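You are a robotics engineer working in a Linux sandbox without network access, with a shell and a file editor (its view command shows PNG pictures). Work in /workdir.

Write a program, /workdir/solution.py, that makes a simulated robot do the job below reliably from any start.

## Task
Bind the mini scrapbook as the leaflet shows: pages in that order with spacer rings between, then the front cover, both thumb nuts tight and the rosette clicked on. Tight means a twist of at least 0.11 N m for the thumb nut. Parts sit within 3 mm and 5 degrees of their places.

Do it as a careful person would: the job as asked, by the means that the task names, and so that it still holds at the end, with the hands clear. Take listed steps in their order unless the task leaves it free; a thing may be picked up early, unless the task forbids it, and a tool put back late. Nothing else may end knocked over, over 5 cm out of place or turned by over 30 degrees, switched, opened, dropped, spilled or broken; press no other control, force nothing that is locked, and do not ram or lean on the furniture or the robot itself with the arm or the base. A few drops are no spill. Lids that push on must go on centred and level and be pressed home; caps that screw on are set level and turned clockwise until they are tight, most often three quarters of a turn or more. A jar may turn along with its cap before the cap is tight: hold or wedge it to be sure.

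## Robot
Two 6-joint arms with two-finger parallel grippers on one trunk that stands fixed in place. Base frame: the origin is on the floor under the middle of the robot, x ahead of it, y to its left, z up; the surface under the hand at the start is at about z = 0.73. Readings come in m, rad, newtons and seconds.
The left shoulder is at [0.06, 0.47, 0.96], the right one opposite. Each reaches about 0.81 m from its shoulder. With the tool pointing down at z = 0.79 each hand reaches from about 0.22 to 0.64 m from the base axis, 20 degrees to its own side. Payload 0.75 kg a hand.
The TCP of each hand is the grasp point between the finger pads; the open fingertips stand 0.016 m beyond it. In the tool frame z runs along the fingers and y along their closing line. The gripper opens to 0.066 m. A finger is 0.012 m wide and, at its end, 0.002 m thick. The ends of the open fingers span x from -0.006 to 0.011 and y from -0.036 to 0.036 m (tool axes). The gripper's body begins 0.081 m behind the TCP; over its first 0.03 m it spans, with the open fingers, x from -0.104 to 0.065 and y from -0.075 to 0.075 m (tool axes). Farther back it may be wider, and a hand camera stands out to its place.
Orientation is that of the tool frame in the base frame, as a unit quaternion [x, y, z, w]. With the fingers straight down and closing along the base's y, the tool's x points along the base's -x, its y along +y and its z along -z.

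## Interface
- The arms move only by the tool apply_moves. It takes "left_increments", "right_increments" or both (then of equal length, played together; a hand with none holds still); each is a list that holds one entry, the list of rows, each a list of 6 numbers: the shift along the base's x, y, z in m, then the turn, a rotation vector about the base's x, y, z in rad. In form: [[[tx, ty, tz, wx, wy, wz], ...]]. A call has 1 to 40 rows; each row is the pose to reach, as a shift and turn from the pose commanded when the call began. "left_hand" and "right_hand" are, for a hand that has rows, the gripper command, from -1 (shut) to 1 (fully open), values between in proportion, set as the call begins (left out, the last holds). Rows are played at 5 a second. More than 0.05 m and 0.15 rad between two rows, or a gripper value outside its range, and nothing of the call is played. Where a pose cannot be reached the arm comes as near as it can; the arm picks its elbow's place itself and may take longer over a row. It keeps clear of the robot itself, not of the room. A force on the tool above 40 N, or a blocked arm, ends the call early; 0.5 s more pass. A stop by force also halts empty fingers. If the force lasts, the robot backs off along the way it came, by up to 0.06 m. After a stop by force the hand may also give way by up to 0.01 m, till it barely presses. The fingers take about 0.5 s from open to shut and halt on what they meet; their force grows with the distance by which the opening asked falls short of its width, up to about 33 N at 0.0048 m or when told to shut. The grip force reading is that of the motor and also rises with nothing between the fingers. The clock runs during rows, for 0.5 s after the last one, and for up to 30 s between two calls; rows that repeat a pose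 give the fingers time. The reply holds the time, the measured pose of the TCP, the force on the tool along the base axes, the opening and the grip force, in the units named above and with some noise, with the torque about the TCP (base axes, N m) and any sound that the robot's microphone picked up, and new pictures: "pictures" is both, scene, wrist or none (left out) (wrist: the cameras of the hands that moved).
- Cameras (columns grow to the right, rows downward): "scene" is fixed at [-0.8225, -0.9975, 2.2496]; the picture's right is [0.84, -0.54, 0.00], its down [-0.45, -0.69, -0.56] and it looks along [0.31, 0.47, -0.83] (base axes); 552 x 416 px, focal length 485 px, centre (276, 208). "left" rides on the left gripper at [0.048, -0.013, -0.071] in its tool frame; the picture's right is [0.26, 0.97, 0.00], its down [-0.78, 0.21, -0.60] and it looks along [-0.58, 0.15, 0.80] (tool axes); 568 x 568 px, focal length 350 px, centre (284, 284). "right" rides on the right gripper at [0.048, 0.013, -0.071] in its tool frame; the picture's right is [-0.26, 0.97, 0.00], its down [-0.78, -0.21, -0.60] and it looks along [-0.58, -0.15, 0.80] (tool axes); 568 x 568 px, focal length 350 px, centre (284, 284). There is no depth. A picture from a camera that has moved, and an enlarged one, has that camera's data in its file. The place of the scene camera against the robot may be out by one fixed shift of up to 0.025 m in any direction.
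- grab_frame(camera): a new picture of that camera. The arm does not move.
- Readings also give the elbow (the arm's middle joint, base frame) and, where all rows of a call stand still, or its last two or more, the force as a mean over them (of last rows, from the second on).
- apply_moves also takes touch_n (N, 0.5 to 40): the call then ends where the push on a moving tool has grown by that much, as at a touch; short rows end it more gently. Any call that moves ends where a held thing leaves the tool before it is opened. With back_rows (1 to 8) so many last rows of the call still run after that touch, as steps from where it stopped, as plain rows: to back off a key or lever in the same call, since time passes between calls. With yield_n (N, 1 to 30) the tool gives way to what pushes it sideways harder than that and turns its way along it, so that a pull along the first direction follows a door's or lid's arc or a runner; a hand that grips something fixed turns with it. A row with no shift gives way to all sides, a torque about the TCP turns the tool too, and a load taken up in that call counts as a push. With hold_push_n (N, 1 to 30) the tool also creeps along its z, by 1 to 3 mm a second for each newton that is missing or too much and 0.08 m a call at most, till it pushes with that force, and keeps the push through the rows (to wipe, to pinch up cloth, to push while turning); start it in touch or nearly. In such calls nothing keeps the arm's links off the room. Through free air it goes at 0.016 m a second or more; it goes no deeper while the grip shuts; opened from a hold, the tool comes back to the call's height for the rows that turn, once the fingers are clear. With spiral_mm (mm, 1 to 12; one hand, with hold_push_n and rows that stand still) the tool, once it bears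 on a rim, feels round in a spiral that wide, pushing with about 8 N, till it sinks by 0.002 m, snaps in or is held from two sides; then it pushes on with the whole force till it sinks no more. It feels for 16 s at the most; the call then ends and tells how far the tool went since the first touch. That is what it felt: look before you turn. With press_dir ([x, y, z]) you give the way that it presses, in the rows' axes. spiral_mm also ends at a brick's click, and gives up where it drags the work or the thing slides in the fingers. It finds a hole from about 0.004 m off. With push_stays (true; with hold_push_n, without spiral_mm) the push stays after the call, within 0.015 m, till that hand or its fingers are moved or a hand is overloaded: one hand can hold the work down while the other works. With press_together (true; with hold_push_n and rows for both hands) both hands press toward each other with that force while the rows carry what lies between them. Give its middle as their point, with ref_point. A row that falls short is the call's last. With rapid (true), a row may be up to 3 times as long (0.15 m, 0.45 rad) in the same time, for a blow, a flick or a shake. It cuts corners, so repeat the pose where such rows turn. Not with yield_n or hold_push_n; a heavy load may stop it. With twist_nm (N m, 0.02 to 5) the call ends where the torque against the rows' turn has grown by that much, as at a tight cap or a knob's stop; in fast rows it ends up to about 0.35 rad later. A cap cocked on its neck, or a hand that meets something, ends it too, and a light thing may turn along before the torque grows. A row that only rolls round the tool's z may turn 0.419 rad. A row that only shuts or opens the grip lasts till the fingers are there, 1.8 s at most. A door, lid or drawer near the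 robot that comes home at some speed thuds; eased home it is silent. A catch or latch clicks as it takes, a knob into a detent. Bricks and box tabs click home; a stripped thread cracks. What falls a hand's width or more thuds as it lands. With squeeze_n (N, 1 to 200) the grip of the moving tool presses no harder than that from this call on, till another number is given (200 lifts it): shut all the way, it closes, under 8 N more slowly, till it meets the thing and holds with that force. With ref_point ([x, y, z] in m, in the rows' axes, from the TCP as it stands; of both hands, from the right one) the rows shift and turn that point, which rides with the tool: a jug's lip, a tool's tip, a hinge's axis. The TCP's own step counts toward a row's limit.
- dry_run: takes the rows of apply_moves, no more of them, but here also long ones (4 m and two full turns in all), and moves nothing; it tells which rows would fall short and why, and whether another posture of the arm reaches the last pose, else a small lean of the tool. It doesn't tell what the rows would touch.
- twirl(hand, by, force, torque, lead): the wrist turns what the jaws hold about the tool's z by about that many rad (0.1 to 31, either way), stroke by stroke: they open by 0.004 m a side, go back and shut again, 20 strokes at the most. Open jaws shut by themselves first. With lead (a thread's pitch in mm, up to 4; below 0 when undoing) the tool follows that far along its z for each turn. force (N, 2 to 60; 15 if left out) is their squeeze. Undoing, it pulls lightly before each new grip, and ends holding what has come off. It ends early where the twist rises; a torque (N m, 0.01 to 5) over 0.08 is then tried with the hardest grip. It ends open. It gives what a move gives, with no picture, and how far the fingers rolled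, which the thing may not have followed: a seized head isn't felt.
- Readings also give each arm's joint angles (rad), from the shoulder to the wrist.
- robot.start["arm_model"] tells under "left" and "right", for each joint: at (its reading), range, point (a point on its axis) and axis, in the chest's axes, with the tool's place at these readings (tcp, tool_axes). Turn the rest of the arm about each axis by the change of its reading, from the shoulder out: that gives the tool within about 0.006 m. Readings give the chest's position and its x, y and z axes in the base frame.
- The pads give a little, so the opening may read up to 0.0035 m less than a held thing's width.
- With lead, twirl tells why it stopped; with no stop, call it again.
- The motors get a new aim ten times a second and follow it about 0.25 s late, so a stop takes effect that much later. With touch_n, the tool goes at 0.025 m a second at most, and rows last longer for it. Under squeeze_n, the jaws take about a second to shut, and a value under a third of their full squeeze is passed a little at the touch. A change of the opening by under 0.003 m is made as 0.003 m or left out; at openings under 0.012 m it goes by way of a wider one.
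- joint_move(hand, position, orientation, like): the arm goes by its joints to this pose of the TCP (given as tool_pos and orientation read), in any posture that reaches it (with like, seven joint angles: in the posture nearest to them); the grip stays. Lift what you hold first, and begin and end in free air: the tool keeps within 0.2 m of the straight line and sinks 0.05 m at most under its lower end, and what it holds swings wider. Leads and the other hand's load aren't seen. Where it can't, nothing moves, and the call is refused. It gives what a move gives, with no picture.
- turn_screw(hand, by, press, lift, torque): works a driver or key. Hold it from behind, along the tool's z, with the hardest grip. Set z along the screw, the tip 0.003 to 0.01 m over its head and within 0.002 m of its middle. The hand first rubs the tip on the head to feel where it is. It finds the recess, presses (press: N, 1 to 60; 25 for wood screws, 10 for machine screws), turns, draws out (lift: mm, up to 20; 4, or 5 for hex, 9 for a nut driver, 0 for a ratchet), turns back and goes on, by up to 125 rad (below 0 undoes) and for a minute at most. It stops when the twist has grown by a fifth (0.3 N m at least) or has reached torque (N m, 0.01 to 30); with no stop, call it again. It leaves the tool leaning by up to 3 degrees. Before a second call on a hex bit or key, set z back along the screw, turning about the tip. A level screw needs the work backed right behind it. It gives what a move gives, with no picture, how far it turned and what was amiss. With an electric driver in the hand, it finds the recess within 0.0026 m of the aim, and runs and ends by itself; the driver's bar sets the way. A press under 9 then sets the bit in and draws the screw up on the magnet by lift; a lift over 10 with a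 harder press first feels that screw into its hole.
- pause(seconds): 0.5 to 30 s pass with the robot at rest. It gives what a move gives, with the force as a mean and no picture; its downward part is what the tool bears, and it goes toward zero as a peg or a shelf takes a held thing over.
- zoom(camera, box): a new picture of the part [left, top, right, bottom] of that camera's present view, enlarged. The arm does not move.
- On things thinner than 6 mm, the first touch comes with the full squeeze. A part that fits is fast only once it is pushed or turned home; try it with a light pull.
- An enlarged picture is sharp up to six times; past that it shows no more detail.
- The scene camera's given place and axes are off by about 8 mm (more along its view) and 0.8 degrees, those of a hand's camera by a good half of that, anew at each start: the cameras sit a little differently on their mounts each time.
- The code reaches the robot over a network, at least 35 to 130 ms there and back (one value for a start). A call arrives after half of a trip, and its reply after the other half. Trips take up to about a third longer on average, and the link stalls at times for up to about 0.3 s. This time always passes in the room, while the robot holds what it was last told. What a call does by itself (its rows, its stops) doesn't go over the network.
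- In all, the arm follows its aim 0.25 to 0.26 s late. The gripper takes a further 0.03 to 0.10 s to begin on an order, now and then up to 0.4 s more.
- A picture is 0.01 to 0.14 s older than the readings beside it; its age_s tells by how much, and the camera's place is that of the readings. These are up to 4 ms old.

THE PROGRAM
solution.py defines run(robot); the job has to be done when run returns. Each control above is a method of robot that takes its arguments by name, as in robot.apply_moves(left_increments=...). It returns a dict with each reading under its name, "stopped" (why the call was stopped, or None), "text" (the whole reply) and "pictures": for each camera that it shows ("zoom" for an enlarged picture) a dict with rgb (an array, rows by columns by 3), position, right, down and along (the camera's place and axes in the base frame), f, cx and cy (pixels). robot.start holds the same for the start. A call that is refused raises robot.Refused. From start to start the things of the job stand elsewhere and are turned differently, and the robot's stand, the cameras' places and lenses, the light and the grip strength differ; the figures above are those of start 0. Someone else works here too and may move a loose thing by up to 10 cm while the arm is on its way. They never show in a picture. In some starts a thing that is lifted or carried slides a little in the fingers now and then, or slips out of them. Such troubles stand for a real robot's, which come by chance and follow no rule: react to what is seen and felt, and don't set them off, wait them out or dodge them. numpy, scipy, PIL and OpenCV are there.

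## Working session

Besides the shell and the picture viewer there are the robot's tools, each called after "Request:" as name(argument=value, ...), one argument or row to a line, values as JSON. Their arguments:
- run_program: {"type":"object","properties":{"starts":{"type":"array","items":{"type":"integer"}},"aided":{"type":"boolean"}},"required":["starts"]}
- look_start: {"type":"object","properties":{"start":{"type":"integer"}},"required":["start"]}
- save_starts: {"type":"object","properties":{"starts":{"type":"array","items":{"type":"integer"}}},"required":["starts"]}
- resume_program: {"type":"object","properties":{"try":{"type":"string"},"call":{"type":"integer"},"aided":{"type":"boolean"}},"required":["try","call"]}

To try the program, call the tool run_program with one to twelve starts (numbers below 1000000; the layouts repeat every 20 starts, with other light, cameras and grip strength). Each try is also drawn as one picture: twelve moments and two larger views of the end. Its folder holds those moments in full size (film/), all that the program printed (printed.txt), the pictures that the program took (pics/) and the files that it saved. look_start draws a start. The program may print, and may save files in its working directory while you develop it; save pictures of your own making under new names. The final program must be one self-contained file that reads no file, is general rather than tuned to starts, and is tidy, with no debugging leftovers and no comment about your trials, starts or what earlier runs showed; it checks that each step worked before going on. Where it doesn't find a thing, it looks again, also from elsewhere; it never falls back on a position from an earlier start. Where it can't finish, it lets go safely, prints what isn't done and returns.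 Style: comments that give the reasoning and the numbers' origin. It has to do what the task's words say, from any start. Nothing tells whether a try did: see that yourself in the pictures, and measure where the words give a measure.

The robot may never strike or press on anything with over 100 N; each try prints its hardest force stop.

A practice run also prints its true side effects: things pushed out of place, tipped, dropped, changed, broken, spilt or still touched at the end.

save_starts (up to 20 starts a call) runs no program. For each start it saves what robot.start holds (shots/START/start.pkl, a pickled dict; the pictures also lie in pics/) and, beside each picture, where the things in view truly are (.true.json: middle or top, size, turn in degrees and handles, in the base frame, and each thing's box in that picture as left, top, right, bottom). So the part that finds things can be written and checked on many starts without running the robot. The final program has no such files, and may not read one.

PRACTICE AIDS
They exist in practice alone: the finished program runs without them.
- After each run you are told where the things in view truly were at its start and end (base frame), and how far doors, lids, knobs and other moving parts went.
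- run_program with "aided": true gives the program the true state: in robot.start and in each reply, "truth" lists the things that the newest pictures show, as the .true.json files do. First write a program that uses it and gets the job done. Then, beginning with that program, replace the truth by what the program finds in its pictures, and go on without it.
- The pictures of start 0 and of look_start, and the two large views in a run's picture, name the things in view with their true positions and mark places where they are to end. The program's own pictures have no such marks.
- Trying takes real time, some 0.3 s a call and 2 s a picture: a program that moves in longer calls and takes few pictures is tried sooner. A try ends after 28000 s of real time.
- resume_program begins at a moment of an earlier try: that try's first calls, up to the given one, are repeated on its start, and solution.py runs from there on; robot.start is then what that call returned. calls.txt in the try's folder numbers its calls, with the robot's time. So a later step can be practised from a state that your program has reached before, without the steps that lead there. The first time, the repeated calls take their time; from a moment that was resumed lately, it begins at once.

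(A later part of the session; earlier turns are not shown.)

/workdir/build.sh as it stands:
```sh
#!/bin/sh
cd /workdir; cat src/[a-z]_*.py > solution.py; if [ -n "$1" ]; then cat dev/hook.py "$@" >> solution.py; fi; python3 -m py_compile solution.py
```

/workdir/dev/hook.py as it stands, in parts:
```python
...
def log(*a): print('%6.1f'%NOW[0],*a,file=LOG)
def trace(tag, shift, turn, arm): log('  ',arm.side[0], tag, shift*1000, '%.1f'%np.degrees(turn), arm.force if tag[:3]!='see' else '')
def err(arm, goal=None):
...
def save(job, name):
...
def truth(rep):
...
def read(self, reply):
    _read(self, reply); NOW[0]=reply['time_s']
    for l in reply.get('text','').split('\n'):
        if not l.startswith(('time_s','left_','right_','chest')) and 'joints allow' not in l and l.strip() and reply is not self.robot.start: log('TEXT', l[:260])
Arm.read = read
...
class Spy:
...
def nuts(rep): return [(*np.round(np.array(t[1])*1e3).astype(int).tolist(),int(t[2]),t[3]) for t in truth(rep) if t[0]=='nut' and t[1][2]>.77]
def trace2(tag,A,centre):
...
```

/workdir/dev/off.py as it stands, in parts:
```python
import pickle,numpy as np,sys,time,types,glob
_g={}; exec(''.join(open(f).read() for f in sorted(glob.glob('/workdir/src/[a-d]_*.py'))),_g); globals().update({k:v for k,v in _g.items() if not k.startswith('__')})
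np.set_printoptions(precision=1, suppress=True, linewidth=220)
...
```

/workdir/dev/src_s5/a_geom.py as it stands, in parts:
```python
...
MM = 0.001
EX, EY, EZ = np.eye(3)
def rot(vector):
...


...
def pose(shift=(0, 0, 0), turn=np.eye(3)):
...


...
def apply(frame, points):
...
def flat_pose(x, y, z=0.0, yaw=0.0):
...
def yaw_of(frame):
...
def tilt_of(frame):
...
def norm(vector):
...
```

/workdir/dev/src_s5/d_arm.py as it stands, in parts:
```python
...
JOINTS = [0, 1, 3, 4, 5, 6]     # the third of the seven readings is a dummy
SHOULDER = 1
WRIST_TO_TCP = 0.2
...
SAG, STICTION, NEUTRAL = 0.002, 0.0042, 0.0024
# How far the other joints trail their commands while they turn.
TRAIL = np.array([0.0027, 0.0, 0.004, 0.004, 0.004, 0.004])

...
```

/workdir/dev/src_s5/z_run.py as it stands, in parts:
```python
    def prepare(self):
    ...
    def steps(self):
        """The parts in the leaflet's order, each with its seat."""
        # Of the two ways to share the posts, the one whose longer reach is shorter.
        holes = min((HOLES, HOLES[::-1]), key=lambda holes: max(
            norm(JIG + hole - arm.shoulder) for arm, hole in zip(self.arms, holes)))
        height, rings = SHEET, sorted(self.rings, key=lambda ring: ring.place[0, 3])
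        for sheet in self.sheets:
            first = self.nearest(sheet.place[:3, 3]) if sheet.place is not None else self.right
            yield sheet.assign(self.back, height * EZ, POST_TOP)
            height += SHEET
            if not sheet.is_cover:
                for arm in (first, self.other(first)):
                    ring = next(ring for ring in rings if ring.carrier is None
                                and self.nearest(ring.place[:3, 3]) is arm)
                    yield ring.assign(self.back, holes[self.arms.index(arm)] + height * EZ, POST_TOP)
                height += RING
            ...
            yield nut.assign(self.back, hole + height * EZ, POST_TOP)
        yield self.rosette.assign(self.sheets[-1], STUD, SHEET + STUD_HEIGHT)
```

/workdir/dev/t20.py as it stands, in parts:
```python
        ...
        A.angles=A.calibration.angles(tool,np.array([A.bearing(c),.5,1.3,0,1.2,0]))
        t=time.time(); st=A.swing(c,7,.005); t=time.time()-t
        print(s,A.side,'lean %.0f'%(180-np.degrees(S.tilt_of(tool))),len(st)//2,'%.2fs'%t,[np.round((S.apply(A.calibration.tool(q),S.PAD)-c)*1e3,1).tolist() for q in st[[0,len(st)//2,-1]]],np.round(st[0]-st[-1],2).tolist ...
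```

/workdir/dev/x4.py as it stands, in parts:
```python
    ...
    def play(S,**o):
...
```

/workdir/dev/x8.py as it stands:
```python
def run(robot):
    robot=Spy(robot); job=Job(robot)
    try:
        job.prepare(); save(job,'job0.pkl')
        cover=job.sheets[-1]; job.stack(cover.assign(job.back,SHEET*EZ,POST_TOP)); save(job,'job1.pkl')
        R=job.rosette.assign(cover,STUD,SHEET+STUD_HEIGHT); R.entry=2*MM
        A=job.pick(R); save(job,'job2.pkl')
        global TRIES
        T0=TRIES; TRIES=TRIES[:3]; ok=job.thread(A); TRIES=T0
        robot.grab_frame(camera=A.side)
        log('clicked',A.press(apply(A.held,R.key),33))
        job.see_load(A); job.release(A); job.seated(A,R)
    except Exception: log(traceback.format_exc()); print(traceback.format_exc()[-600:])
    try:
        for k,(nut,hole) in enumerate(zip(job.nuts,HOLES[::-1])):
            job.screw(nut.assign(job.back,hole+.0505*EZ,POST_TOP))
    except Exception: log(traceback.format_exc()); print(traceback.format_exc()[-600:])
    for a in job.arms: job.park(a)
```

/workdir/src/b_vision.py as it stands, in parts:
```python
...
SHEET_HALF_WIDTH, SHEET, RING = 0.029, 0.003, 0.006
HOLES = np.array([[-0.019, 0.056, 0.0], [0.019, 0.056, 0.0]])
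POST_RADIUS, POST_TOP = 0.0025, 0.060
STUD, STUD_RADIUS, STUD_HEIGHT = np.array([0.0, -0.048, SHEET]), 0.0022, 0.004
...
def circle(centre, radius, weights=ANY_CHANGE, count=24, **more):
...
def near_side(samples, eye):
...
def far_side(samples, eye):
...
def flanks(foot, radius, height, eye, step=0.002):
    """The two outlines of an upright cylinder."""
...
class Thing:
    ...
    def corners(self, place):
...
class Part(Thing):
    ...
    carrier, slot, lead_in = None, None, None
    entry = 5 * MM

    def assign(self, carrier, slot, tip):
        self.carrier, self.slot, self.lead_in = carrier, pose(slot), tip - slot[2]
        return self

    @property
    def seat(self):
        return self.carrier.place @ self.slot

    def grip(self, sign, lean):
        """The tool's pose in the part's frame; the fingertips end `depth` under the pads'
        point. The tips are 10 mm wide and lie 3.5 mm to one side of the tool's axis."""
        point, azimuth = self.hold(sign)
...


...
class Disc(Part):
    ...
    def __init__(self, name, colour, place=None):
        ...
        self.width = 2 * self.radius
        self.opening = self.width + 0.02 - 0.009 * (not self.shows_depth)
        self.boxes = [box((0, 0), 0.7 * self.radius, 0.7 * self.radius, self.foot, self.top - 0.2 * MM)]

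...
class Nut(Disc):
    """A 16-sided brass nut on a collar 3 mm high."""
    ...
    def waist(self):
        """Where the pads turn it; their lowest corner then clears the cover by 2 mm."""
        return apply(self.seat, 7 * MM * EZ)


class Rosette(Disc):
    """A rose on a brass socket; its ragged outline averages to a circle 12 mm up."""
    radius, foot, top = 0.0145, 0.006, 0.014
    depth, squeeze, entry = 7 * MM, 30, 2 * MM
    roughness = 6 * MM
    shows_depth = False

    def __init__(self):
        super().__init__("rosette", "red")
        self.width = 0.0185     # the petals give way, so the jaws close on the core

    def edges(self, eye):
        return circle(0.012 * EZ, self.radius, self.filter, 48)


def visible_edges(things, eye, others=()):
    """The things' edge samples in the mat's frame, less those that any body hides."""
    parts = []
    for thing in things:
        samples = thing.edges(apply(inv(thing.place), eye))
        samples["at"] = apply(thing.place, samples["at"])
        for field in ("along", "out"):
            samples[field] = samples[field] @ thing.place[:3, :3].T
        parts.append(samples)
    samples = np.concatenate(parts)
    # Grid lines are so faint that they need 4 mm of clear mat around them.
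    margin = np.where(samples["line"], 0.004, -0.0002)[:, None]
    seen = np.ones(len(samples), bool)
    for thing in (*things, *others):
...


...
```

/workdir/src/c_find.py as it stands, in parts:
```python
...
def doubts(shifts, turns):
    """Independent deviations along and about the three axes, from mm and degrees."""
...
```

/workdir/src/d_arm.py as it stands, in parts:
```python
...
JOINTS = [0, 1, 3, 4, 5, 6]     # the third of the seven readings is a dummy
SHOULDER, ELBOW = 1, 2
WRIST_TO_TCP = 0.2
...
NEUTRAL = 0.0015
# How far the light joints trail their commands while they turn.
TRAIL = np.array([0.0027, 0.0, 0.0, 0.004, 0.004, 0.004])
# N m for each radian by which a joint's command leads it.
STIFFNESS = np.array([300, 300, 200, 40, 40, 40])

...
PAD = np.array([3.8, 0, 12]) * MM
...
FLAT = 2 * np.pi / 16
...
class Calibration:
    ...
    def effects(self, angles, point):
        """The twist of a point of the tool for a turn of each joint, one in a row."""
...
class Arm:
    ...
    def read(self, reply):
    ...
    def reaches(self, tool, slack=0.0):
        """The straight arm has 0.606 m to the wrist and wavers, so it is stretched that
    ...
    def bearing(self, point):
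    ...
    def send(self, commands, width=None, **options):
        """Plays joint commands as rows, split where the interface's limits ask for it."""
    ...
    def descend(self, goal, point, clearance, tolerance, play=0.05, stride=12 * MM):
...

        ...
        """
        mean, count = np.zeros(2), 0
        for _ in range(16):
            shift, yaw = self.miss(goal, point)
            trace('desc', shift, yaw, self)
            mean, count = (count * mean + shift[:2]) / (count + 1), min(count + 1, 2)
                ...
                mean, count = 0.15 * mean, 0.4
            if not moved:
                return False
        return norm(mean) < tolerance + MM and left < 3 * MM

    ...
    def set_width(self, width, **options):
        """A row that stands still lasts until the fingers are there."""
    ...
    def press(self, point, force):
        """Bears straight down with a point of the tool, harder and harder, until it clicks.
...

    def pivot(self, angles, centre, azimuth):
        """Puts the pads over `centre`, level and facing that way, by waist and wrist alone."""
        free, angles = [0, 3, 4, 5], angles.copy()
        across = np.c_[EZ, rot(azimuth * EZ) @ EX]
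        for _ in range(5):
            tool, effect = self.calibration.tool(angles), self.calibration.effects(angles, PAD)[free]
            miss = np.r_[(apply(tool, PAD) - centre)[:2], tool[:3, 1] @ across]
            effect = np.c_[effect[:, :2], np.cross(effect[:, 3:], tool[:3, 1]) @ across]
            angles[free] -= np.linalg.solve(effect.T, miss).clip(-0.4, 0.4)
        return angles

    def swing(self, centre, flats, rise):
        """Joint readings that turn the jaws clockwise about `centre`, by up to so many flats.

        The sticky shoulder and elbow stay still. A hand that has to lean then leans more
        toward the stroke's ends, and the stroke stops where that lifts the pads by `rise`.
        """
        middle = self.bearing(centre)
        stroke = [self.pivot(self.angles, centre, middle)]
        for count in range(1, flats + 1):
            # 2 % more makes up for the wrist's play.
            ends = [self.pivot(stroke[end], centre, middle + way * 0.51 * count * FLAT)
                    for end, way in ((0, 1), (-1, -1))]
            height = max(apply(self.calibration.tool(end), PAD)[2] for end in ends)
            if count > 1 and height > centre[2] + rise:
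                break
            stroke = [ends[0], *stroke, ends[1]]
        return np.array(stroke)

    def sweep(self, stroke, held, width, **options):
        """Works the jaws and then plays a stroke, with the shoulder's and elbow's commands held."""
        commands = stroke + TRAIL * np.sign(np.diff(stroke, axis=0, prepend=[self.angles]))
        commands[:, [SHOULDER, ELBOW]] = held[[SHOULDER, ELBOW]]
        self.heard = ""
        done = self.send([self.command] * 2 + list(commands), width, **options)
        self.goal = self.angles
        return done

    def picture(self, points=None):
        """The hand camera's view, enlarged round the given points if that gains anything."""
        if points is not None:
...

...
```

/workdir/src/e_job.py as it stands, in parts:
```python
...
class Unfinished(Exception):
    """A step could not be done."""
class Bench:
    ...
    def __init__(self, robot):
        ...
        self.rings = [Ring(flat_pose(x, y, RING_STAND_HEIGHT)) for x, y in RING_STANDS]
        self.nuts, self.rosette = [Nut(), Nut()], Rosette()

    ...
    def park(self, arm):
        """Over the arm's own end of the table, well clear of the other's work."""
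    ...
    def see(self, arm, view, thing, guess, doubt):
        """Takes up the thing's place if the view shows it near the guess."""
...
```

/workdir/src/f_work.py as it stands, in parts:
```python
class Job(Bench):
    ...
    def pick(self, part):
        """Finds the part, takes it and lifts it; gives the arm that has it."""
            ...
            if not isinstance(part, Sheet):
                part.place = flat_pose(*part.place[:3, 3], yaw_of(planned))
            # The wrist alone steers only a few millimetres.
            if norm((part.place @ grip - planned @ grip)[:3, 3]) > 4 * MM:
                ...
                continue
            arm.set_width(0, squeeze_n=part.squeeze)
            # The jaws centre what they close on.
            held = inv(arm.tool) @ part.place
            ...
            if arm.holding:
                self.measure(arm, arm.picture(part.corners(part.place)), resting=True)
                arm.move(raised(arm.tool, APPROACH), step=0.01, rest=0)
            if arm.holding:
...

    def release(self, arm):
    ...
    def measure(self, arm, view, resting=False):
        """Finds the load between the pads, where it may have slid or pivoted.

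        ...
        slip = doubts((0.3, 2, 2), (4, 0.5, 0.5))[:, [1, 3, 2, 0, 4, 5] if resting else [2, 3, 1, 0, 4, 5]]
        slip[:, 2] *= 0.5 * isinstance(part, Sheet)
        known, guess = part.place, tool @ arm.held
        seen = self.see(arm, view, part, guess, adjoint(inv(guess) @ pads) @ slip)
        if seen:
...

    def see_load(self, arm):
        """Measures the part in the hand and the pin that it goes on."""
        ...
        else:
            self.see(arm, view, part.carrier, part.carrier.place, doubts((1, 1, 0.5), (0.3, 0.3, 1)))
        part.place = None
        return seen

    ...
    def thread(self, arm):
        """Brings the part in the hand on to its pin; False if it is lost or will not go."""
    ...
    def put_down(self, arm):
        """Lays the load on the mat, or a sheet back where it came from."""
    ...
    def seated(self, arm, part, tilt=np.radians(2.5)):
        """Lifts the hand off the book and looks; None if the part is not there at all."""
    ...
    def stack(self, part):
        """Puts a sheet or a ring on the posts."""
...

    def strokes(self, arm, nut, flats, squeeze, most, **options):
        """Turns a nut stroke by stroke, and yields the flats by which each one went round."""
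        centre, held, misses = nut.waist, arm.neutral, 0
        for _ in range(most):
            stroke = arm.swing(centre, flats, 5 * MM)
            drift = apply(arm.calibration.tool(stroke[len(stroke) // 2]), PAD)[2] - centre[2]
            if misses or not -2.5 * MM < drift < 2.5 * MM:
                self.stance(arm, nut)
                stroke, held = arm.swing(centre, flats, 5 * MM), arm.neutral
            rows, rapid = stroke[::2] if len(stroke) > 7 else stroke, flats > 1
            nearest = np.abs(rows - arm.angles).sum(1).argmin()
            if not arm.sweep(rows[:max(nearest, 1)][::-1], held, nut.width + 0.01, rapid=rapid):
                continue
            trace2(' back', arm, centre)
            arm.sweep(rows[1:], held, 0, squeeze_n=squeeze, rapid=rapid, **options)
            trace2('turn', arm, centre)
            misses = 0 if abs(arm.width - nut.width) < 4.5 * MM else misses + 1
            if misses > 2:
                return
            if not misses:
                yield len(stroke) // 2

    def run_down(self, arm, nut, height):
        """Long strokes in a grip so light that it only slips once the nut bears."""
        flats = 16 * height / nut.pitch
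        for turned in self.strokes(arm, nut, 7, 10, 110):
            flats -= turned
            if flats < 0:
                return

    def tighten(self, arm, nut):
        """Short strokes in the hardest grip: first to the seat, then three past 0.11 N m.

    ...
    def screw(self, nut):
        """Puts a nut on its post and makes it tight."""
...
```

```bash
cd /workdir
cat > dev/ed.py <<'EOF'
def sub(path, old, new, count=1):
    path='/workdir/src/'+path if '/' not in path else path
    s=open(path).read(); assert s.count(old)==count,(path,old[:60],s.count(old))
    open(path,'w').write(s.replace(old,new))
def between(path, a, b, new):
    path='/workdir/src/'+path if '/' not in path else path
    s=open(path).read(); i=s.index(a); j=s.index(b,i) if b else len(s); open(path,'w').write(s[:i]+new+s[j:])
A,B,C,D,E,F,Z='a_geom.py b_vision.py c_find.py d_arm.py e_job.py f_work.py z_run.py'.split()
EOF
python3 - <<'EOF'
import sys; sys.path.insert(0,'dev')
from ed import *
between(D,"    def pivot(self","    def picture(self",'''    def pivot(self, angles, centre, azimuth):
        """Puts the pads at `centre`, level and facing that way, by all joints but the
        shoulder; None if that cannot be done."""
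        free, angles = np.arange(6) != SHOULDER, angles.copy()
        across = np.c_[EZ, rot(azimuth * EZ) @ EX]
        for _ in range(8):
            tool, effect = self.calibration.tool(angles), self.calibration.effects(angles, PAD)[free]
            miss = np.r_[apply(tool, PAD) - centre, tool[:3, 1] @ across]
            if norm(miss) < 0.1 * MM:
                return angles if self.reaches(tool, slack=1) else None
            effect = np.c_[effect[:, :3], np.cross(effect[:, 3:], tool[:3, 1]) @ across]
            angles[free] -= np.linalg.solve(effect.T, miss).clip(-0.4, 0.4)
        return None

    def swing(self, stance, centre, flats):
        """Joint readings that turn the jaws clockwise about `centre`, by up to so many flats.

        The sticky shoulder stays as in the stance. A hand that has to lean then leans more
        toward the stroke's ends, and the pads pivot on the nut; 10 degrees are allowed.
        They also sink by 0.5 mm for each flat, so that they do not lift the book.
        """
        middle = self.bearing(centre)
        stroke = [self.pivot(stance, centre, middle)]
        if stroke[0] is None:
            return []
        least = tilt_of(self.calibration.tool(stroke[0])) - np.radians(10)
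        for count in range(1, flats + 1):
            # 2 % more makes up for the wrist's play.
            ends = [self.pivot(stroke[end], centre + way * count * 0.25 * MM * EZ,
                               middle + way * count * 0.51 * FLAT) for end, way in ((0, 1), (-1, -1))]
            if any(end is None or tilt_of(self.calibration.tool(end)) < least for end in ends):
                break
            stroke = [ends[0], *stroke, ends[1]]
        return np.array(stroke)

    def sweep(self, stroke, width, **options):
        """Works the jaws and then plays a stroke."""
        lag = self.neutral - self.angles
        commands = stroke + lag + TRAIL * np.sign(np.diff(stroke, axis=0, prepend=[self.angles]))
        self.heard = ""
        done = self.send([self.command] * 2 + list(commands), width, **options)
        self.goal = self.angles
        return done

''')
sub(D,"SHOULDER, ELBOW = 1, 2","SHOULDER = 1")
sub(D,'''# How far the light joints trail their commands while they turn.
TRAIL = np.array([0.0027, 0.0, 0.0, 0.004, 0.004, 0.004])''','''# How far the other joints trail their commands while they turn.
TRAIL = np.array([0.003, 0.0, 0.002, 0.006, 0.004, 0.006])''')
sub(D,"STIFFNESS = np.array([300, 300, 200, 40, 40, 40])","STIFFNESS = np.array([250, 250, 160, 60, 60, 60])")
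sub(D,'''        mean, count = np.zeros(2), 0
        for _ in range(16):
            shift, yaw = self.miss(goal, point)
''','''        mean, count, lag = np.zeros(2), 0, self.lead
        for _ in range(16):
            shift, yaw = self.miss(goal, point)
''')
sub(D,'''            if not moved:
                return False
        return norm(mean)''','''            # A command that runs on ahead means that the hand has landed on something.
            if not moved or self.lead > max(lag, -5 * MM) + 15 * MM:
                return False
        return norm(mean)''')
sub(D,'''    @property
    def aim(self):''','''    @property
    def lead(self):
        """How far the command lies under the tool."""
        return (self.tool - self.calibration.tool(self.command))[2, 3]

    @property
    def aim(self):''')
between(F,"    def strokes(self","    def run_down",'''    def strokes(self, arm, nut, flats, squeeze, most, **options):
        """Turns a nut stroke by stroke, and yields the flats by which each one went round.

        The pads waver by 2 mm from stroke to stroke, so the aim takes up a fifth of each miss.
        """
        stance, aim, faults = arm.angles, nut.waist, 0
        for _ in range(most):
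            stroke = arm.swing(stance, aim, flats)
            rows, rapid = stroke[::2] if len(stroke) > 7 else stroke, flats > 1
            good = len(stroke) > 2
            if good:
                nearest = np.abs(rows - arm.angles).sum(1).argmin()
                good = arm.sweep(rows[:max(nearest, 1)][::-1], nut.width + 0.01, rapid=rapid)
                miss = apply(arm.tool, PAD) - nut.waist
                trace2(' back', arm, nut.waist)
                good = good and norm(miss[:2]) < 5 * MM and abs(miss[2]) < 7 * MM
            if good:
                arm.sweep(rows[1:], 0, squeeze_n=squeeze, rapid=rapid, **options)
                trace2('turn', arm, nut.waist)
                aim = aim - 0.1 * (miss + apply(arm.tool, PAD) - nut.waist)
                good = abs(arm.width - nut.width) < 4.5 * MM
            faults = 0 if good else faults + 1
            if good:
                yield len(stroke) // 2
            elif faults > 2:
                return
            else:
                arm.set_width(nut.width + 0.012)
                self.stance(arm, nut)
                stance, aim = arm.angles, nut.waist

''')
sub(F,"self.strokes(arm, nut, 7, 10, 110)","self.strokes(arm, nut, 6, 10, 70)")
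sub(B,'''"""Where the pads turn it; their lowest corner then clears the cover by 2 mm."""
        return apply(self.seat, 7 * MM * EZ)''','''"""Where the pads turn it; their lowest corner then clears the cover by 3 mm."""
        return apply(self.seat, 8.5 * MM * EZ)''')
between(B,"class Rosette(Disc):","def visible_edges",'''class Rosette(Disc):
    """A soft rose on a brass socket; its ragged outline averages to a circle 12 mm up."""
    radius, foot, top = 0.0145, 0.006, 0.014
    depth, squeeze, entry = 7 * MM, 60, 2 * MM
    shut = 0.022    # holds it without squashing it out of shape
    roughness, shows_depth = 6 * MM, False

    def __init__(self):
        super().__init__("rosette", "red")
        self.width, self.opening = 0.0265, 0.042

    def edges(self, eye):
        return circle(0.012 * EZ, self.radius, self.filter, 48)


class Stud(Thing):
    """The brass stud on the front cover that takes the rosette."""

    def __init__(self):
        super().__init__("stud", "yellow")

    def edges(self, eye):
        return np.concatenate([far_side(circle(2.8 * MM * EZ, STUD_RADIUS, self.filter), eye),
                               near_side(circle(0 * EZ, STUD_RADIUS, self.filter), eye),
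                               flanks(0 * EZ, STUD_RADIUS, 2.5 * MM, eye, 1.2 * MM)])


''')
sub(B,"self.opening = self.width + 0.02 - 0.009 * (not self.shows_depth)","self.opening = self.width + 0.02")
sub(B,'''    entry = 5 * MM

''','''    entry = 5 * MM
    shut = 0.0      # the opening to ask for when taking it

''')
sub(F,"            arm.set_width(0, squeeze_n=part.squeeze)\n            # The jaws","            arm.set_width(part.shut, squeeze_n=part.squeeze)\n            # The jaws")
sub(F,'''                self.measure(arm, arm.picture(part.corners(part.place)), resting=True)
''','''                if part.shows_depth:
                    self.measure(arm, arm.picture(part.corners(part.place)), resting=True)
''')
sub(F,'''                part.place = flat_pose(*part.place[:3, 3], yaw_of(planned))
''','''                part.place = flat_pose(*np.maximum(part.place[:3, 3], (-1, -1, 0)), yaw_of(planned))
''')
sub(F,'''        slip[:, 2] *= 0.5 * isinstance(part, Sheet)
''','''        slip[:, 2] *= 0.5 * isinstance(part, Sheet)
        slip[:, 1:] *= part.shows_depth
''')
sub(F,'''            self.see(arm, view, part.carrier, part.carrier.place, doubts((1, 1, 0.5), (0.3, 0.3, 1)))
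''','''            self.see(arm, view, part.carrier, part.carrier.place, doubts((2, 2, 0), (0, 0, 0)))
''')
sub(E,"self.nuts, self.rosette = [Nut(), Nut()], Rosette()","self.nuts, self.rosette, self.stud = [Nut(), Nut()], Rosette(), Stud()")
sub(Z,"        yield self.rosette.assign(self.sheets[-1], STUD, SHEET + STUD_HEIGHT)","        self.stud.place = self.sheets[-1].seat @ pose(STUD)\n        yield self.rosette.assign(self.stud, 0 * EZ, STUD_HEIGHT)")
sub('dev/hook.py',"if not l.startswith(('time_s',","if not l.startswith(('stops so far','time_s',")
sub('dev/hook.py',"def trace(tag, shift, turn, arm): log('  ',arm.side[0], tag, shift*1000, '%.1f'%np.degrees(turn), arm.force if tag[:3]!='see' else '')","def trace(tag, shift, turn, arm): log('  ',arm.side[0], tag, shift*1000, '%.1f'%np.degrees(turn), *((arm.force,'w %.1f lead %.1f'%(arm.width*1e3,arm.lead*1e3),[(np.round(np.array(t[1])*1e3).astype(int).tolist(),t[3]) for t in truth(arm.reply) if t[0]=='rosette' and getattr(arm.load,'name','')=='rosette']) if tag[:3]!='see' else ''))")
open('dev/x8.py','w').write('''def run(robot):
    robot=Spy(robot); job=Job(robot)
    try:
        job.prepare(); save(job,'job0.pkl')
        cover=job.sheets[-1]; job.stack(cover.assign(job.back,SHEET*EZ,POST_TOP)); save(job,'job1.pkl')
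        job.stud.place=cover.seat@pose(STUD)
        R=job.rosette.assign(job.stud,0*EZ,STUD_HEIGHT)
        A=job.pick(R); save(job,'job2.pkl')
        _sink=Arm.sink; done=[]
        def sink(self,*a):
            _sink(self,*a); raise Unfinished('there')
        Arm.sink=sink
        try: job.thread(A)
        except Unfinished: done.append(1)
        Arm.sink=_sink
        if done:
            job.see_load(A)
            log('clicked',A.press(apply(A.held,R.key),33))
            job.see_load(A); job.release(A); job.seated(A,R)
        else: job.put_down(A)
    except Exception: log(traceback.format_exc()); print(traceback.format_exc()[-600:])
    try:
        for k,(nut,hole) in enumerate(zip(job.nuts[:1],HOLES[::-1])):
            job.screw(nut.assign(job.back,hole+.0505*EZ,POST_TOP))
    except Exception: log(traceback.format_exc()); print(traceback.format_exc()[-600:])
    for a in job.arms: job.park(a)
''')
sub('dev/t20.py',"st=A.swing(c,7,.005)","st=A.swing(A.angles,c,6)")
EOF
./build.sh dev/x8.py && python3 dev/t20.py; grep -h 'desc' runs/024_start0/log.txt | head -12
```

```text
0 right lean 16 4 0.02s [[-0.0, -0.0, 1.0], [0.0, 0.0, 0.0], [-0.0, -0.0, -1.0]] [-0.21, 0.0, -0.01, 0.75, 0.01, -2.05] [-0.98, 1.07]
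0 right lean 23 3 0.02s [[-0.0, -0.0, 0.8], [0.0, 0.0, 0.0], [-0.0, -0.0, -0.7]] [-0.2, 0.0, -0.0, 0.78, 0.01, -1.7] [-0.8, 0.9]
0 left lean 5 6 0.02s [[-0.0, 0.0, 1.5], [0.0, 0.0, 0.0], [-0.0, 0.0, -1.5]] [0.13, 0.0, -0.01, -0.43, 0.01, 2.63] [1.31, -1.32]
0 left lean 11 4 0.02s [[0.0, -0.0, 1.0], [0.0, -0.0, 0.0], [0.0, -0.0, -1.0]] [0.14, 0.0, -0.01, -0.49, 0.01, 1.88] [0.94, -0.95]
1 right lean 2 6 0.02s [[0.0, 0.0, 1.5], [-0.0, -0.0, -0.0], [0.0, 0.0, -1.5]] [-0.04, 0.0, -0.01, 0.16, 0.01, -2.49] [-1.27, 1.22]
1 right lean 5 6 0.02s [[-0.0, 0.0, 1.5], [-0.0, -0.0, -0.0], [0.0, -0.0, -1.5]] [-0.13, 0.0, -0.01, 0.42, 0.01, -2.63] [-1.34, 1.29]
1 left lean 6 5 0.02s [[0.0, -0.0, 1.3], [0.0, -0.0, 0.0], [0.0, -0.0, -1.2]] [0.1, 0.0, -0.01, -0.32, 0.01, 2.17] [1.0, -1.17]
1 left lean 11 4 0.02s [[0.0, -0.0, 1.0], [-0.0, 0.0, 0.0], [0.0, -0.0, -1.0]] [0.14, 0.0, -0.01, -0.48, 0.01, 1.88] [0.85, -1.02]
6 right lean 16 4 0.02s [[0.0, 0.0, 1.0], [-0.0, -0.0, -0.0], [0.0, 0.0, -1.0]] [-0.21, 0.0, -0.01, 0.77, 0.01, -2.08] [-1.14, 0.94]
6 right lean 22 3 0.02s [[0.0, 0.0, 0.7], [-0.0, -0.0, -0.0], [0.0, 0.0, -0.8]] [-0.18, 0.0, -0.01, 0.71, 0.01, -1.64] [-0.92, 0.72]
6 left lean 22 3 0.02s [[-0.0, 0.0, 0.8], [0.0, -0.0, 0.0], [-0.0, 0.0, -0.7]] [0.19, 0.0, -0.0, -0.72, 0.01, 1.66] [0.87, -0.8]
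6 left lean 28 3 0.02s [[-0.0, 0.0, 0.8], [0.0, -0.0, 0.0], [-0.0, 0.0, -0.7]] [0.24, 0.0, -0.0, -1.02, 0.01, 1.87] [0.97, -0.9]
  60.8    r desc [ 2.6 -0.3 35.7] -0.1 [ 1.6 -0.2  4.4]
  61.9    r desc [ 0.3 -0.9 29.5] -0.1 [2.6 0.4 3. ]
  63.3    r desc [-0.3 -0.9 17.6] -0.1 [2.1 0.2 3.3]
  64.5    r desc [-1.9 -0.6  6. ] 0.3 [ 1.  -0.3  3.1]
  65.3    r desc [-2.2 -0.6  1.6] 0.3 [-0.1 -0.6  4. ]
  66.2    r desc [-2.1  0.9  0.5] 0.0 [-1.7 -1.1  2.9]
  67.0    r desc [-2.2  0.1  0.3] 0.3 [-5.6 -2.7  2.9]
  67.8    r desc [ 1.   0.  -0.2] -0.1 [1.  0.7 2.1]
  73.0    r desc [ 0.4 -2.8 23.5] -1.3 [-12.4 -13.6   0. ]
  74.0    r desc [ 1.7 -0.5 23.5] -0.3 [-0.9  0.3  2.8]
  74.8    r desc [ 0.6  2.1 24.4] 0.2 [2.8 2.3 2.9]
  75.6    r desc [-0.6  1.  19.9] 0.2 [4.6 3.  3.2]
```

```bash
cd /workdir && python3 - <<'EOF'
import sys; sys.path.insert(0,'dev')
from ed import *
sub(D,"mean, count, lag = np.zeros(2), 0, self.lead","mean, count = np.zeros(2), 0")
sub(D,"self.lead > max(lag, -5 * MM) + 15 * MM","self.lead > 12 * MM")
EOF
./build.sh dev/x8.py
```

```text
(no output)
```

Request:
run_program(
  starts=[0,1,6,15],
  aided=true,
)

```text
start 0: the program ran to its end; ended at 395 s after 274 calls; force stops 0; side effects: none; picture: runs/028_start0/film.png
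truly, at the start (base frame, m): photo page middle [0.433, -0.22, 0.759], turned -90.0 degrees; spacer ring middle [0.333, 0.3, 0.757], turned -90.0 degrees; spacer ring middle [0.333, -0.34, 0.757], turned -90.0 degrees; photo page middle [0.533, 0.17, 0.759], turned -90.0 degrees; spacer ring middle [0.383, 0.3, 0.757], turned -90.0 degrees; spacer ring middle [0.383, -0.34, 0.757], turned -90.0 degrees; photo page middle [0.333, -0.22, 0.759], turned -90.0 degrees; spacer ring middle [0.433, -0.34, 0.757], turned -90.0 degrees; photo page middle [0.333, 0.17, 0.759], turned -90.0 degrees; spacer ring middle [0.483, -0.34, 0.757], turned -90.0 degrees; photo page middle [0.533, -0.22, 0.759], turned -90.0 degrees; spacer ring middle [0.533, -0.34, 0.757], turned -90.0 degrees; front cover middle [0.433, 0.17, 0.758], turned -90.0 degrees; thumb nut middle [0.358, 0.045, 0.753], turned 90.0 degrees; thumb nut middle [0.34, -0.013, 0.753], turned 114.0 degrees; snap rosette middle [0.358, -0.082, 0.757], turned 90.0 degrees
truly, at the end (base frame, m): photo page middle [0.433, -0.22, 0.759], turned -90.0 degrees; spacer ring middle [0.333, -0.34, 0.757], turned -90.0 degrees; photo page middle [0.533, 0.17, 0.759], turned -90.0 degrees; spacer ring middle [0.383, -0.34, 0.757], turned -90.0 degrees; photo page middle [0.333, -0.219, 0.759], turned -90.0 degrees; spacer ring middle [0.433, -0.34, 0.757], turned -90.0 degrees; photo page middle [0.333, 0.171, 0.759], turned -90.0 degrees; spacer ring middle [0.483, -0.34, 0.757], turned -90.0 degrees; photo page middle [0.533, -0.22, 0.759], turned -90.0 degrees; spacer ring middle [0.533, -0.34, 0.757], turned -90.0 degrees; front cover middle [0.478, -0.025, 0.754], turned -91.0 degrees; thumb nut middle [0.498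, 0.031, 0.804], turned 102.0 degrees; snap rosette middle [0.353, -0.081, 0.757], turned 92.0 degrees; binding board middle [0.433, -0.02, 0.744], turned -90.0 degrees; back cover middle [0.478, -0.025, 0.778], turned -91.0 degrees; pink baby t-shirt middle [0.66, -0.566, 0.752], its own corners (two of the hem, then the upper outer ends) [[0.707, -0.593, 0.732], [0.647, -0.623, 0.732], [0.612, -0.595, 0.731], [0.738, -0.499, 0.731]], the middle of its top edge [0.631, -0.573, 0.76], 28% lying open
Traceback (most recent call last):
  File "solution.py", line 1756, in run
    A=job.pick(R); save(job,'job2.pkl')
  File "solution.py", line 1727, in g
    log('>',name,*[getattr(x,'name',getattr(x,'side','')) for x in a]); r=f(self,*a,**k)
                                                                          ~^^^^^^^^^^^^^
  File "solution.py", line 1388, in pick
    raise Unfinished(f"the {part.name} could not be picked up")
sol.Unfinished: the rosette could not be picked up

start 1: the program ran to its end; ended at 141 s after 114 calls; force stops 0; side effects: mini nut is still touched; picture: runs/028_start1/film.png
truly, at the start (base frame, m): photo page middle [0.383, -0.27, 0.759], turned -90.0 degrees; spacer ring middle [0.283, -0.39, 0.757], turned -90.0 degrees; photo page middle [0.483, 0.12, 0.759], turned -90.0 degrees; spacer ring middle [0.333, -0.39, 0.757], turned -90.0 degrees; photo page middle [0.283, -0.27, 0.759], turned -90.0 degrees; spacer ring middle [0.383, 0.25, 0.757], turned -90.0 degrees; spacer ring middle [0.383, -0.39, 0.757], turned -90.0 degrees; photo page middle [0.283, 0.12, 0.759], turned -90.0 degrees; spacer ring middle [0.433, 0.25, 0.757], turned -90.0 degrees; spacer ring middle [0.433, -0.39, 0.757], turned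 -90.0 degrees; photo page middle [0.483, -0.27, 0.759], turned -90.0 degrees; spacer ring middle [0.483, -0.39, 0.757], turned -90.0 degrees; front cover middle [0.383, 0.12, 0.758], turned -90.0 degrees; thumb nut middle [0.308, -0.005, 0.753], turned 90.0 degrees; snap rosette middle [0.29, -0.14, 0.757], turned -81.0 degrees; back cover middle [0.428, -0.075, 0.778], turned -90.0 degrees
truly, at the end (base frame, m): photo page middle [0.383, -0.27, 0.759], turned -90.0 degrees; photo page middle [0.483, 0.12, 0.759], turned -90.0 degrees; photo page middle [0.283, -0.27, 0.759], turned -90.0 degrees; spacer ring middle [0.383, -0.39, 0.757], turned -90.0 degrees; photo page middle [0.283, 0.12, 0.759], turned -90.0 degrees; photo page middle [0.483, -0.27, 0.759], turned -90.0 degrees; spacer ring middle [0.483, -0.39, 0.757], turned -90.0 degrees; front cover middle [0.287, -0.418, 0.858], turned -126.0 degrees; thumb nut middle [0.339, -0.383, 0.907], turned 18.0 degrees; snap rosette middle [0.271, -0.449, 0.87], turned 176.0 degrees; back cover middle [0.289, -0.418, 0.881], turned -126.0 degrees; binding board middle [0.383, -0.07, 0.744], turned -90.0 degrees; pink baby t-shirt middle [0.61, -0.616, 0.752], its own corners (two of the hem, then the upper outer ends) [[0.657, -0.643, 0.732], [0.597, -0.673, 0.732], [0.562, -0.645, 0.731], [0.688, -0.549, 0.731]], the middle of its top edge [0.581, -0.623, 0.76], 28% lying open; mini scrapbook leaflet middle [0.672, -0.135, 0.863], turned -84.0 degrees
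 view, part.carrier, part.carrier.place, doubts((2, 2, 0), (0, 0, 0)))
    ~~~~~~~~^^^^^^^^^^^^^^^^^^^^^^^^^^^^^^^^^^^^^^^^^^^^^^^^^^^^^^^^^^^^^^^^^^^^^^^^^^^
  File "solution.py", line 1274, in see
    place, support = locate(view, arm.camera, thing, self.things(but=thing), doubt)
                     ~~~~~~^^^^^^^^^^^^^^^^^^^^^^^^^^^^^^^^^^^^^^^^^^^^^^^^^^^^^^^^
  File "solution.py", line 623, in locate
    scale = view.focal / norm(apply(thing.place, thing.boxes[0].mean(0)) - camera[:3, 3])
                                                 ~~~~~~~~~~~^^^
IndexError: tuple index out of range

56, in mount
    if self.thread(arm):
       ~~~~~~~~~~~^^^^^
  File "solution.py", line 1727, in g
    log('>',name,*[getattr(x,'name',getattr(x,'side','')) for x in a]); r=f(self,*a,**k)
                                                                          ~^^^^^^^^^^^^^
  File "solution.py", line 1460, in thread
    arm.sink(raised(top, -part.entry), key, 4.5 * MM, 4 * MM)
    ~~~~~~~~^^^^^^^^^^^^^^^^^^^^^^^^^^^^^^^^^^^^^^^^^^^^^^^^^
  File "solution.py", line 1759, in sink
    _sink(self,*a); raise Unfinished('there')
                    ^^^^^^^^^^^^^^^^^^^^^^^^^
sol.Unfinished: there

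start 6: the program ran to its end; ended at 143 s after 126 calls; force stops 0; side effects: mini nut is still touched; picture: runs/028_start6/film.png
truly, at the start (base frame, m): photo page middle [0.483, -0.27, 0.759], turned -90.0 degrees; spacer ring middle [0.383, 0.25, 0.757], turned -90.0 degrees; spacer ring middle [0.383, -0.39, 0.757], turned -90.0 degrees; photo page middle [0.583, 0.12, 0.759], turned -90.0 degrees; spacer ring middle [0.433, -0.39, 0.757], turned -90.0 degrees; photo page middle [0.383, -0.27, 0.759], turned -90.0 degrees; spacer ring middle [0.483, -0.39, 0.757], turned -90.0 degrees; photo page middle [0.383, 0.12, 0.759], turned -90.0 degrees; spacer ring middle [0.533, 0.25, 0.757], turned -90.0 degrees; spacer ring middle [0.533, -0.39, 0.757], turned -90.0 degrees; photo page middle [0.583, -0.27, 0.759], turned -90.0 degrees; spacer ring middle [0.583, 0.25, 0.757], turned -90.0 degrees; spacer ring middle [0.583, -0.39, 0.757], turned -90.0 degrees; front cover middle [0.483, 0.12, 0.758], turned -90.0 degrees; thumb nut middle [0.391, 0.008, 0.753], turned 1.0 degrees; thumb nut middle [0.408, -0.065, 0.753], turned 90.0 degrees
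truly, at the end (base frame, m): photo page middle [0.483, -0.269, 0.759], turned -90.0 degrees; spacer ring middle [0.383, -0.39, 0.757], turned -90.0 degrees; photo page middle [0.583, 0.121, 0.759], turned -90.0 degrees; photo page middle [0.383, -0.269, 0.759], turned -90.0 degrees; spacer ring middle [0.483, -0.39, 0.757], turned -90.0 degrees; photo page middle [0.383, 0.121, 0.759], turned -90.0 degrees; spacer ring middle [0.533, -0.39, 0.757], turned -90.0 degrees; photo page middle [0.583, -0.269, 0.759], turned -90.0 degrees; spacer ring middle [0.583, -0.39, 0.757], turned -90.0 degrees; front cover middle [0.277, -0.439, 0.875], turned -121.0 degrees; thumb nut middle [0.34, -0.398, 0.904], turned 57.0 degrees; snap rosette middle [0.274, -0.472, 0.891], turned 80.0 degrees; back cover middle [0.286, -0.437, 0.897], turned -121.0 degrees; binding board middle [0.483, -0.07, 0.744], turned -90.0 degrees
 view, part.carrier, part.carrier.place, doubts((2, 2, 0), (0, 0, 0)))
    ~~~~~~~~^^^^^^^^^^^^^^^^^^^^^^^^^^^^^^^^^^^^^^^^^^^^^^^^^^^^^^^^^^^^^^^^^^^^^^^^^^^
  File "solution.py", line 1274, in see
    place, support = locate(view, arm.camera, thing, self.things(but=thing), doubt)
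                     ~~~~~~^^^^^^^^^^^^^^^^^^^^^^^^^^^^^^^^^^^^^^^^^^^^^^^^^^^^^^^^
  File "solution.py", line 623, in locate
    scale = view.focal / norm(apply(thing.place, thing.boxes[0].mean(0)) - camera[:3, 3])
                                                 ~~~~~~~~~~~^^^
IndexError: tuple index out of range

56, in mount
    if self.thread(arm):
       ~~~~~~~~~~~^^^^^
  File "solution.py", line 1727, in g
    log('>',name,*[getattr(x,'name',getattr(x,'side','')) for x in a]); r=f(self,*a,**k)
                                                                          ~^^^^^^^^^^^^^
  File "solution.py", line 1460, in thread
    arm.sink(raised(top, -part.entry), key, 4.5 * MM, 4 * MM)
    ~~~~~~~~^^^^^^^^^^^^^^^^^^^^^^^^^^^^^^^^^^^^^^^^^^^^^^^^^
  File "solution.py", line 1759, in sink
    _sink(self,*a); raise Unfinished('there')
                    ^^^^^^^^^^^^^^^^^^^^^^^^^
sol.Unfinished: there

start 15: the program ran to its end; ended at 150 s after 130 calls; force stops 0; side effects: mini nut is still touched; picture: runs/028_start15/film.png
truly, at the start (base frame, m): photo page middle [0.483, -0.219, 0.759], turned -90.0 degrees; spacer ring middle [0.383, 0.3, 0.757], turned -90.0 degrees; spacer ring middle [0.383, -0.34, 0.757], turned -90.0 degrees; photo page middle [0.583, 0.171, 0.759], turned -90.0 degrees; spacer ring middle [0.433, 0.3, 0.757], turned -90.0 degrees; spacer ring middle [0.433, -0.34, 0.757], turned -90.0 degrees; photo page middle [0.383, -0.219, 0.759], turned -90.0 degrees; spacer ring middle [0.483, -0.34, 0.757], turned -90.0 degrees; photo page middle [0.383, 0.171, 0.759], turned -90.0 degrees; spacer ring middle [0.533, -0.34, 0.757], turned -90.0 degrees; photo page middle [0.583, -0.219, 0.759], turned -90.0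 degrees; spacer ring middle [0.583, -0.34, 0.757], turned -90.0 degrees; front cover middle [0.483, 0.17, 0.758], turned -90.0 degrees; thumb nut middle [0.408, 0.045, 0.753], turned 90.0 degrees; thumb nut middle [0.408, -0.015, 0.753], turned 90.0 degrees; snap rosette middle [0.392, -0.086, 0.757], turned -152.0 degrees
truly, at the end (base frame, m): photo page middle [0.483, -0.219, 0.759], turned -90.0 degrees; spacer ring middle [0.383, -0.34, 0.757], turned -90.0 degrees; photo page middle [0.583, 0.171, 0.759], turned -90.0 degrees; spacer ring middle [0.433, -0.34, 0.757], turned -90.0 degrees; photo page middle [0.383, -0.219, 0.759], turned -90.0 degrees; spacer ring middle [0.483, -0.34, 0.757], turned -90.0 degrees; photo page middle [0.383, 0.171, 0.759], turned -90.0 degrees; spacer ring middle [0.533, -0.34, 0.757], turned -90.0 degrees; photo page middle [0.583, -0.219, 0.759], turned -90.0 degrees; spacer ring middle [0.583, -0.34, 0.757], turned -90.0 degrees; front cover middle [0.295, 0.3, 0.837], turned -69.0 degrees; thumb nut middle [0.311, 0.349, 0.899], turned 115.0 degrees; snap rosette middle [0.328, 0.253, 0.827], turned -103.0 degrees; back cover middle [0.303, 0.296, 0.859], turned -69.0 degrees; binding board middle [0.483, -0.02, 0.744], turned -90.0 degrees
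 view, part.carrier, part.carrier.place, doubts((2, 2, 0), (0, 0, 0)))
    ~~~~~~~~^^^^^^^^^^^^^^^^^^^^^^^^^^^^^^^^^^^^^^^^^^^^^^^^^^^^^^^^^^^^^^^^^^^^^^^^^^^
  File "solution.py", line 1274, in see
    place, support = locate(view, arm.camera, thing, self.things(but=thing), doubt)
                     ~~~~~~^^^^^^^^^^^^^^^^^^^^^^^^^^^^^^^^^^^^^^^^^^^^^^^^^^^^^^^^
  File "solution.py", line 623, in locate
    scale = view.focal / norm(apply(thing.place, thing.boxes[0].mean(0)) - camera[:3, 3])
                                                 ~~~~~~~~~~~^^^
IndexError: tuple index out of range

56, in mount
    if self.thread(arm):
       ~~~~~~~~~~~^^^^^
  File "solution.py", line 1727, in g
    log('>',name,*[getattr(x,'name',getattr(x,'side','')) for x in a]); r=f(self,*a,**k)
                                                                          ~^^^^^^^^^^^^^
  File "solution.py", line 1460, in thread
    arm.sink(raised(top, -part.entry), key, 4.5 * MM, 4 * MM)
    ~~~~~~~~^^^^^^^^^^^^^^^^^^^^^^^^^^^^^^^^^^^^^^^^^^^^^^^^^
  File "solution.py", line 1759, in sink
    _sink(self,*a); raise Unfinished('there')
                    ^^^^^^^^^^^^^^^^^^^^^^^^^
sol.Unfinished: there
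```

```bash
cd /workdir && ls runs | tail -4 && for s in 0 1; do echo == $s; grep -v -e ' desc ' -e PIC -e 'look sup' -e '> plan' runs/028_start$s/log.txt | awk '/search rosette/{f=1} /Traceback/{exit} f' | cut -c1-170 | head -40; done; for s in 6 15; do grep -e 'width' -e 'see rosette' runs/028_start$s/log.txt | cut -c1-120; done
```

```text
028_start0
028_start1
028_start15
028_start6
== 0
  95.6 > search rosette
 101.5    r see rosette 0.98 [-0.2 -1.  -0. ] 0.0
 101.5   plan right lean 6 at [-75.5 -62.3  -0. ] yaw 52
 103.9    r see rosette 1.00 [ 0.5 -0.3 -0. ] 0.0
 110.4 TEXT stopped in row 2 (right hand): the held thing left the tool; the commanded pose is now the measured one
 111.2   width 22.0 -> 20.8 force 5.7
 111.2 > release right
 112.6   width 38.5 -> 38.8 force 0.1
 114.0   plan right lean 6 at [-75.  -62.1   0. ] yaw 52
 115.9    r see rosette 1.00 [-0.2 -0.   0. ] 0.0
 122.3 TEXT stopped in row 2 (right hand): the held thing left the tool; the commanded pose is now the measured one
 123.2   width 22.0 -> 21.2 force 5.5
 123.2 > release right
 124.8   width 38.5 -> 38.0 force 0.0
 126.2   plan right lean 6 at [-75.1 -62.2   0. ] yaw 52
 128.0    r see rosette 0.98 [-0.1 -0.   0. ] 0.0
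 136.7 TEXT stopped in row 2 (right hand): the held thing left the tool; the commanded pose is now the measured one
 137.4   width 22.0 -> 20.8 force 5.8
 137.4 > release right
 139.1   width 38.5 -> 38.8 force 0.0
 140.5   plan right lean 6 at [-75.2 -62.4   0. ] yaw 52
 142.3 TRUTH rosette(357,-81,757|91|0)
 142.3    r see rosette 1.00 [-0.5  1.4  0. ] 0.0
 149.3 TEXT stopped in row 2 (right hand): the held thing left the tool; the commanded pose is now the measured one
 150.7   width 22.0 -> 22.0 force 5.5
 150.7 > release right
 151.9   width 38.5 -> 39.2 force 0.1
 153.3   plan right lean 6 at [-76.6 -61.9   0. ] yaw 52
 155.1 TRUTH rosette(356,-81,757|91|0)
 155.1    r see rosette 0.85 [-0.2  0.5 -0. ] 0.0
 162.2 TEXT stopped in row 2 (right hand): the held thing left the tool; the commanded pose is now the measured one
 163.0   width 22.0 -> 21.6 force 3.9
 163.0 > release right
 164.7   width 38.5 -> 38.8 force 0.1
 166.1   plan right lean 6 at [-77.1 -61.7   0. ] yaw 53
 167.9    r see rosette 1.00 [0.2 1.  0. ] 0.0
 174.9 TEXT stopped in row 2 (right hand): the held thing left the tool; the commanded pose is now the measured one
 175.8   width 22.0 -> 20.8 force 5.6
 175.8 > release right
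 177.4   width 38.5 -> 38.8 force 0.1
== 1
  90.8 > search rosette
  96.8    r see rosette 1.00 [-1.1  0.3  0. ] 0.0
  96.8   plan right lean 6 at [-92.8 -70.1   0. ] yaw 99
 100.6    r see rosette 0.96 [ 0.1  0.5 -0. ] 0.0
 106.7   width 22.0 -> 23.4 force 3.5
 108.1 > thread right
 111.3 TRUTH rosette(429,-120,795|-129|0)
 111.3    r see rosette 0.83 [ 0.  -0.   1.4] 0.1
  63.3   width 0.0 -> 57.7 force 19.5
  94.5   width 66.0 -> 65.5 force 0.1
 103.9    r see rosette 1.00 [ 0.1 -1.   0. ] 0.0
 105.8    r see rosette 1.00 [0.1 0.1 0. ] 0.0
 112.2   width 22.0 -> 22.9 force 2.8
 116.0    r see rosette 0.78 [-0.   0.  -0.1] 0.6
 127.0   width 0.0 -> 16.6 force 32.9
  70.2   width 0.0 -> 57.4 force 19.8
  94.9   width 66.0 -> 66.1 force 0.0
 103.7    r see rosette 0.98 [-0.9  0.3  0. ] 0.0
 106.2    r see rosette 0.98 [0.6 0.2 0. ] 0.0
 112.8   width 22.0 -> 22.9 force 3.1
 116.5    r see rosette 0.82 [ 0.  -0.   0.8] 0.4
 131.4   width 0.0 -> 16.7 force 33.0
```

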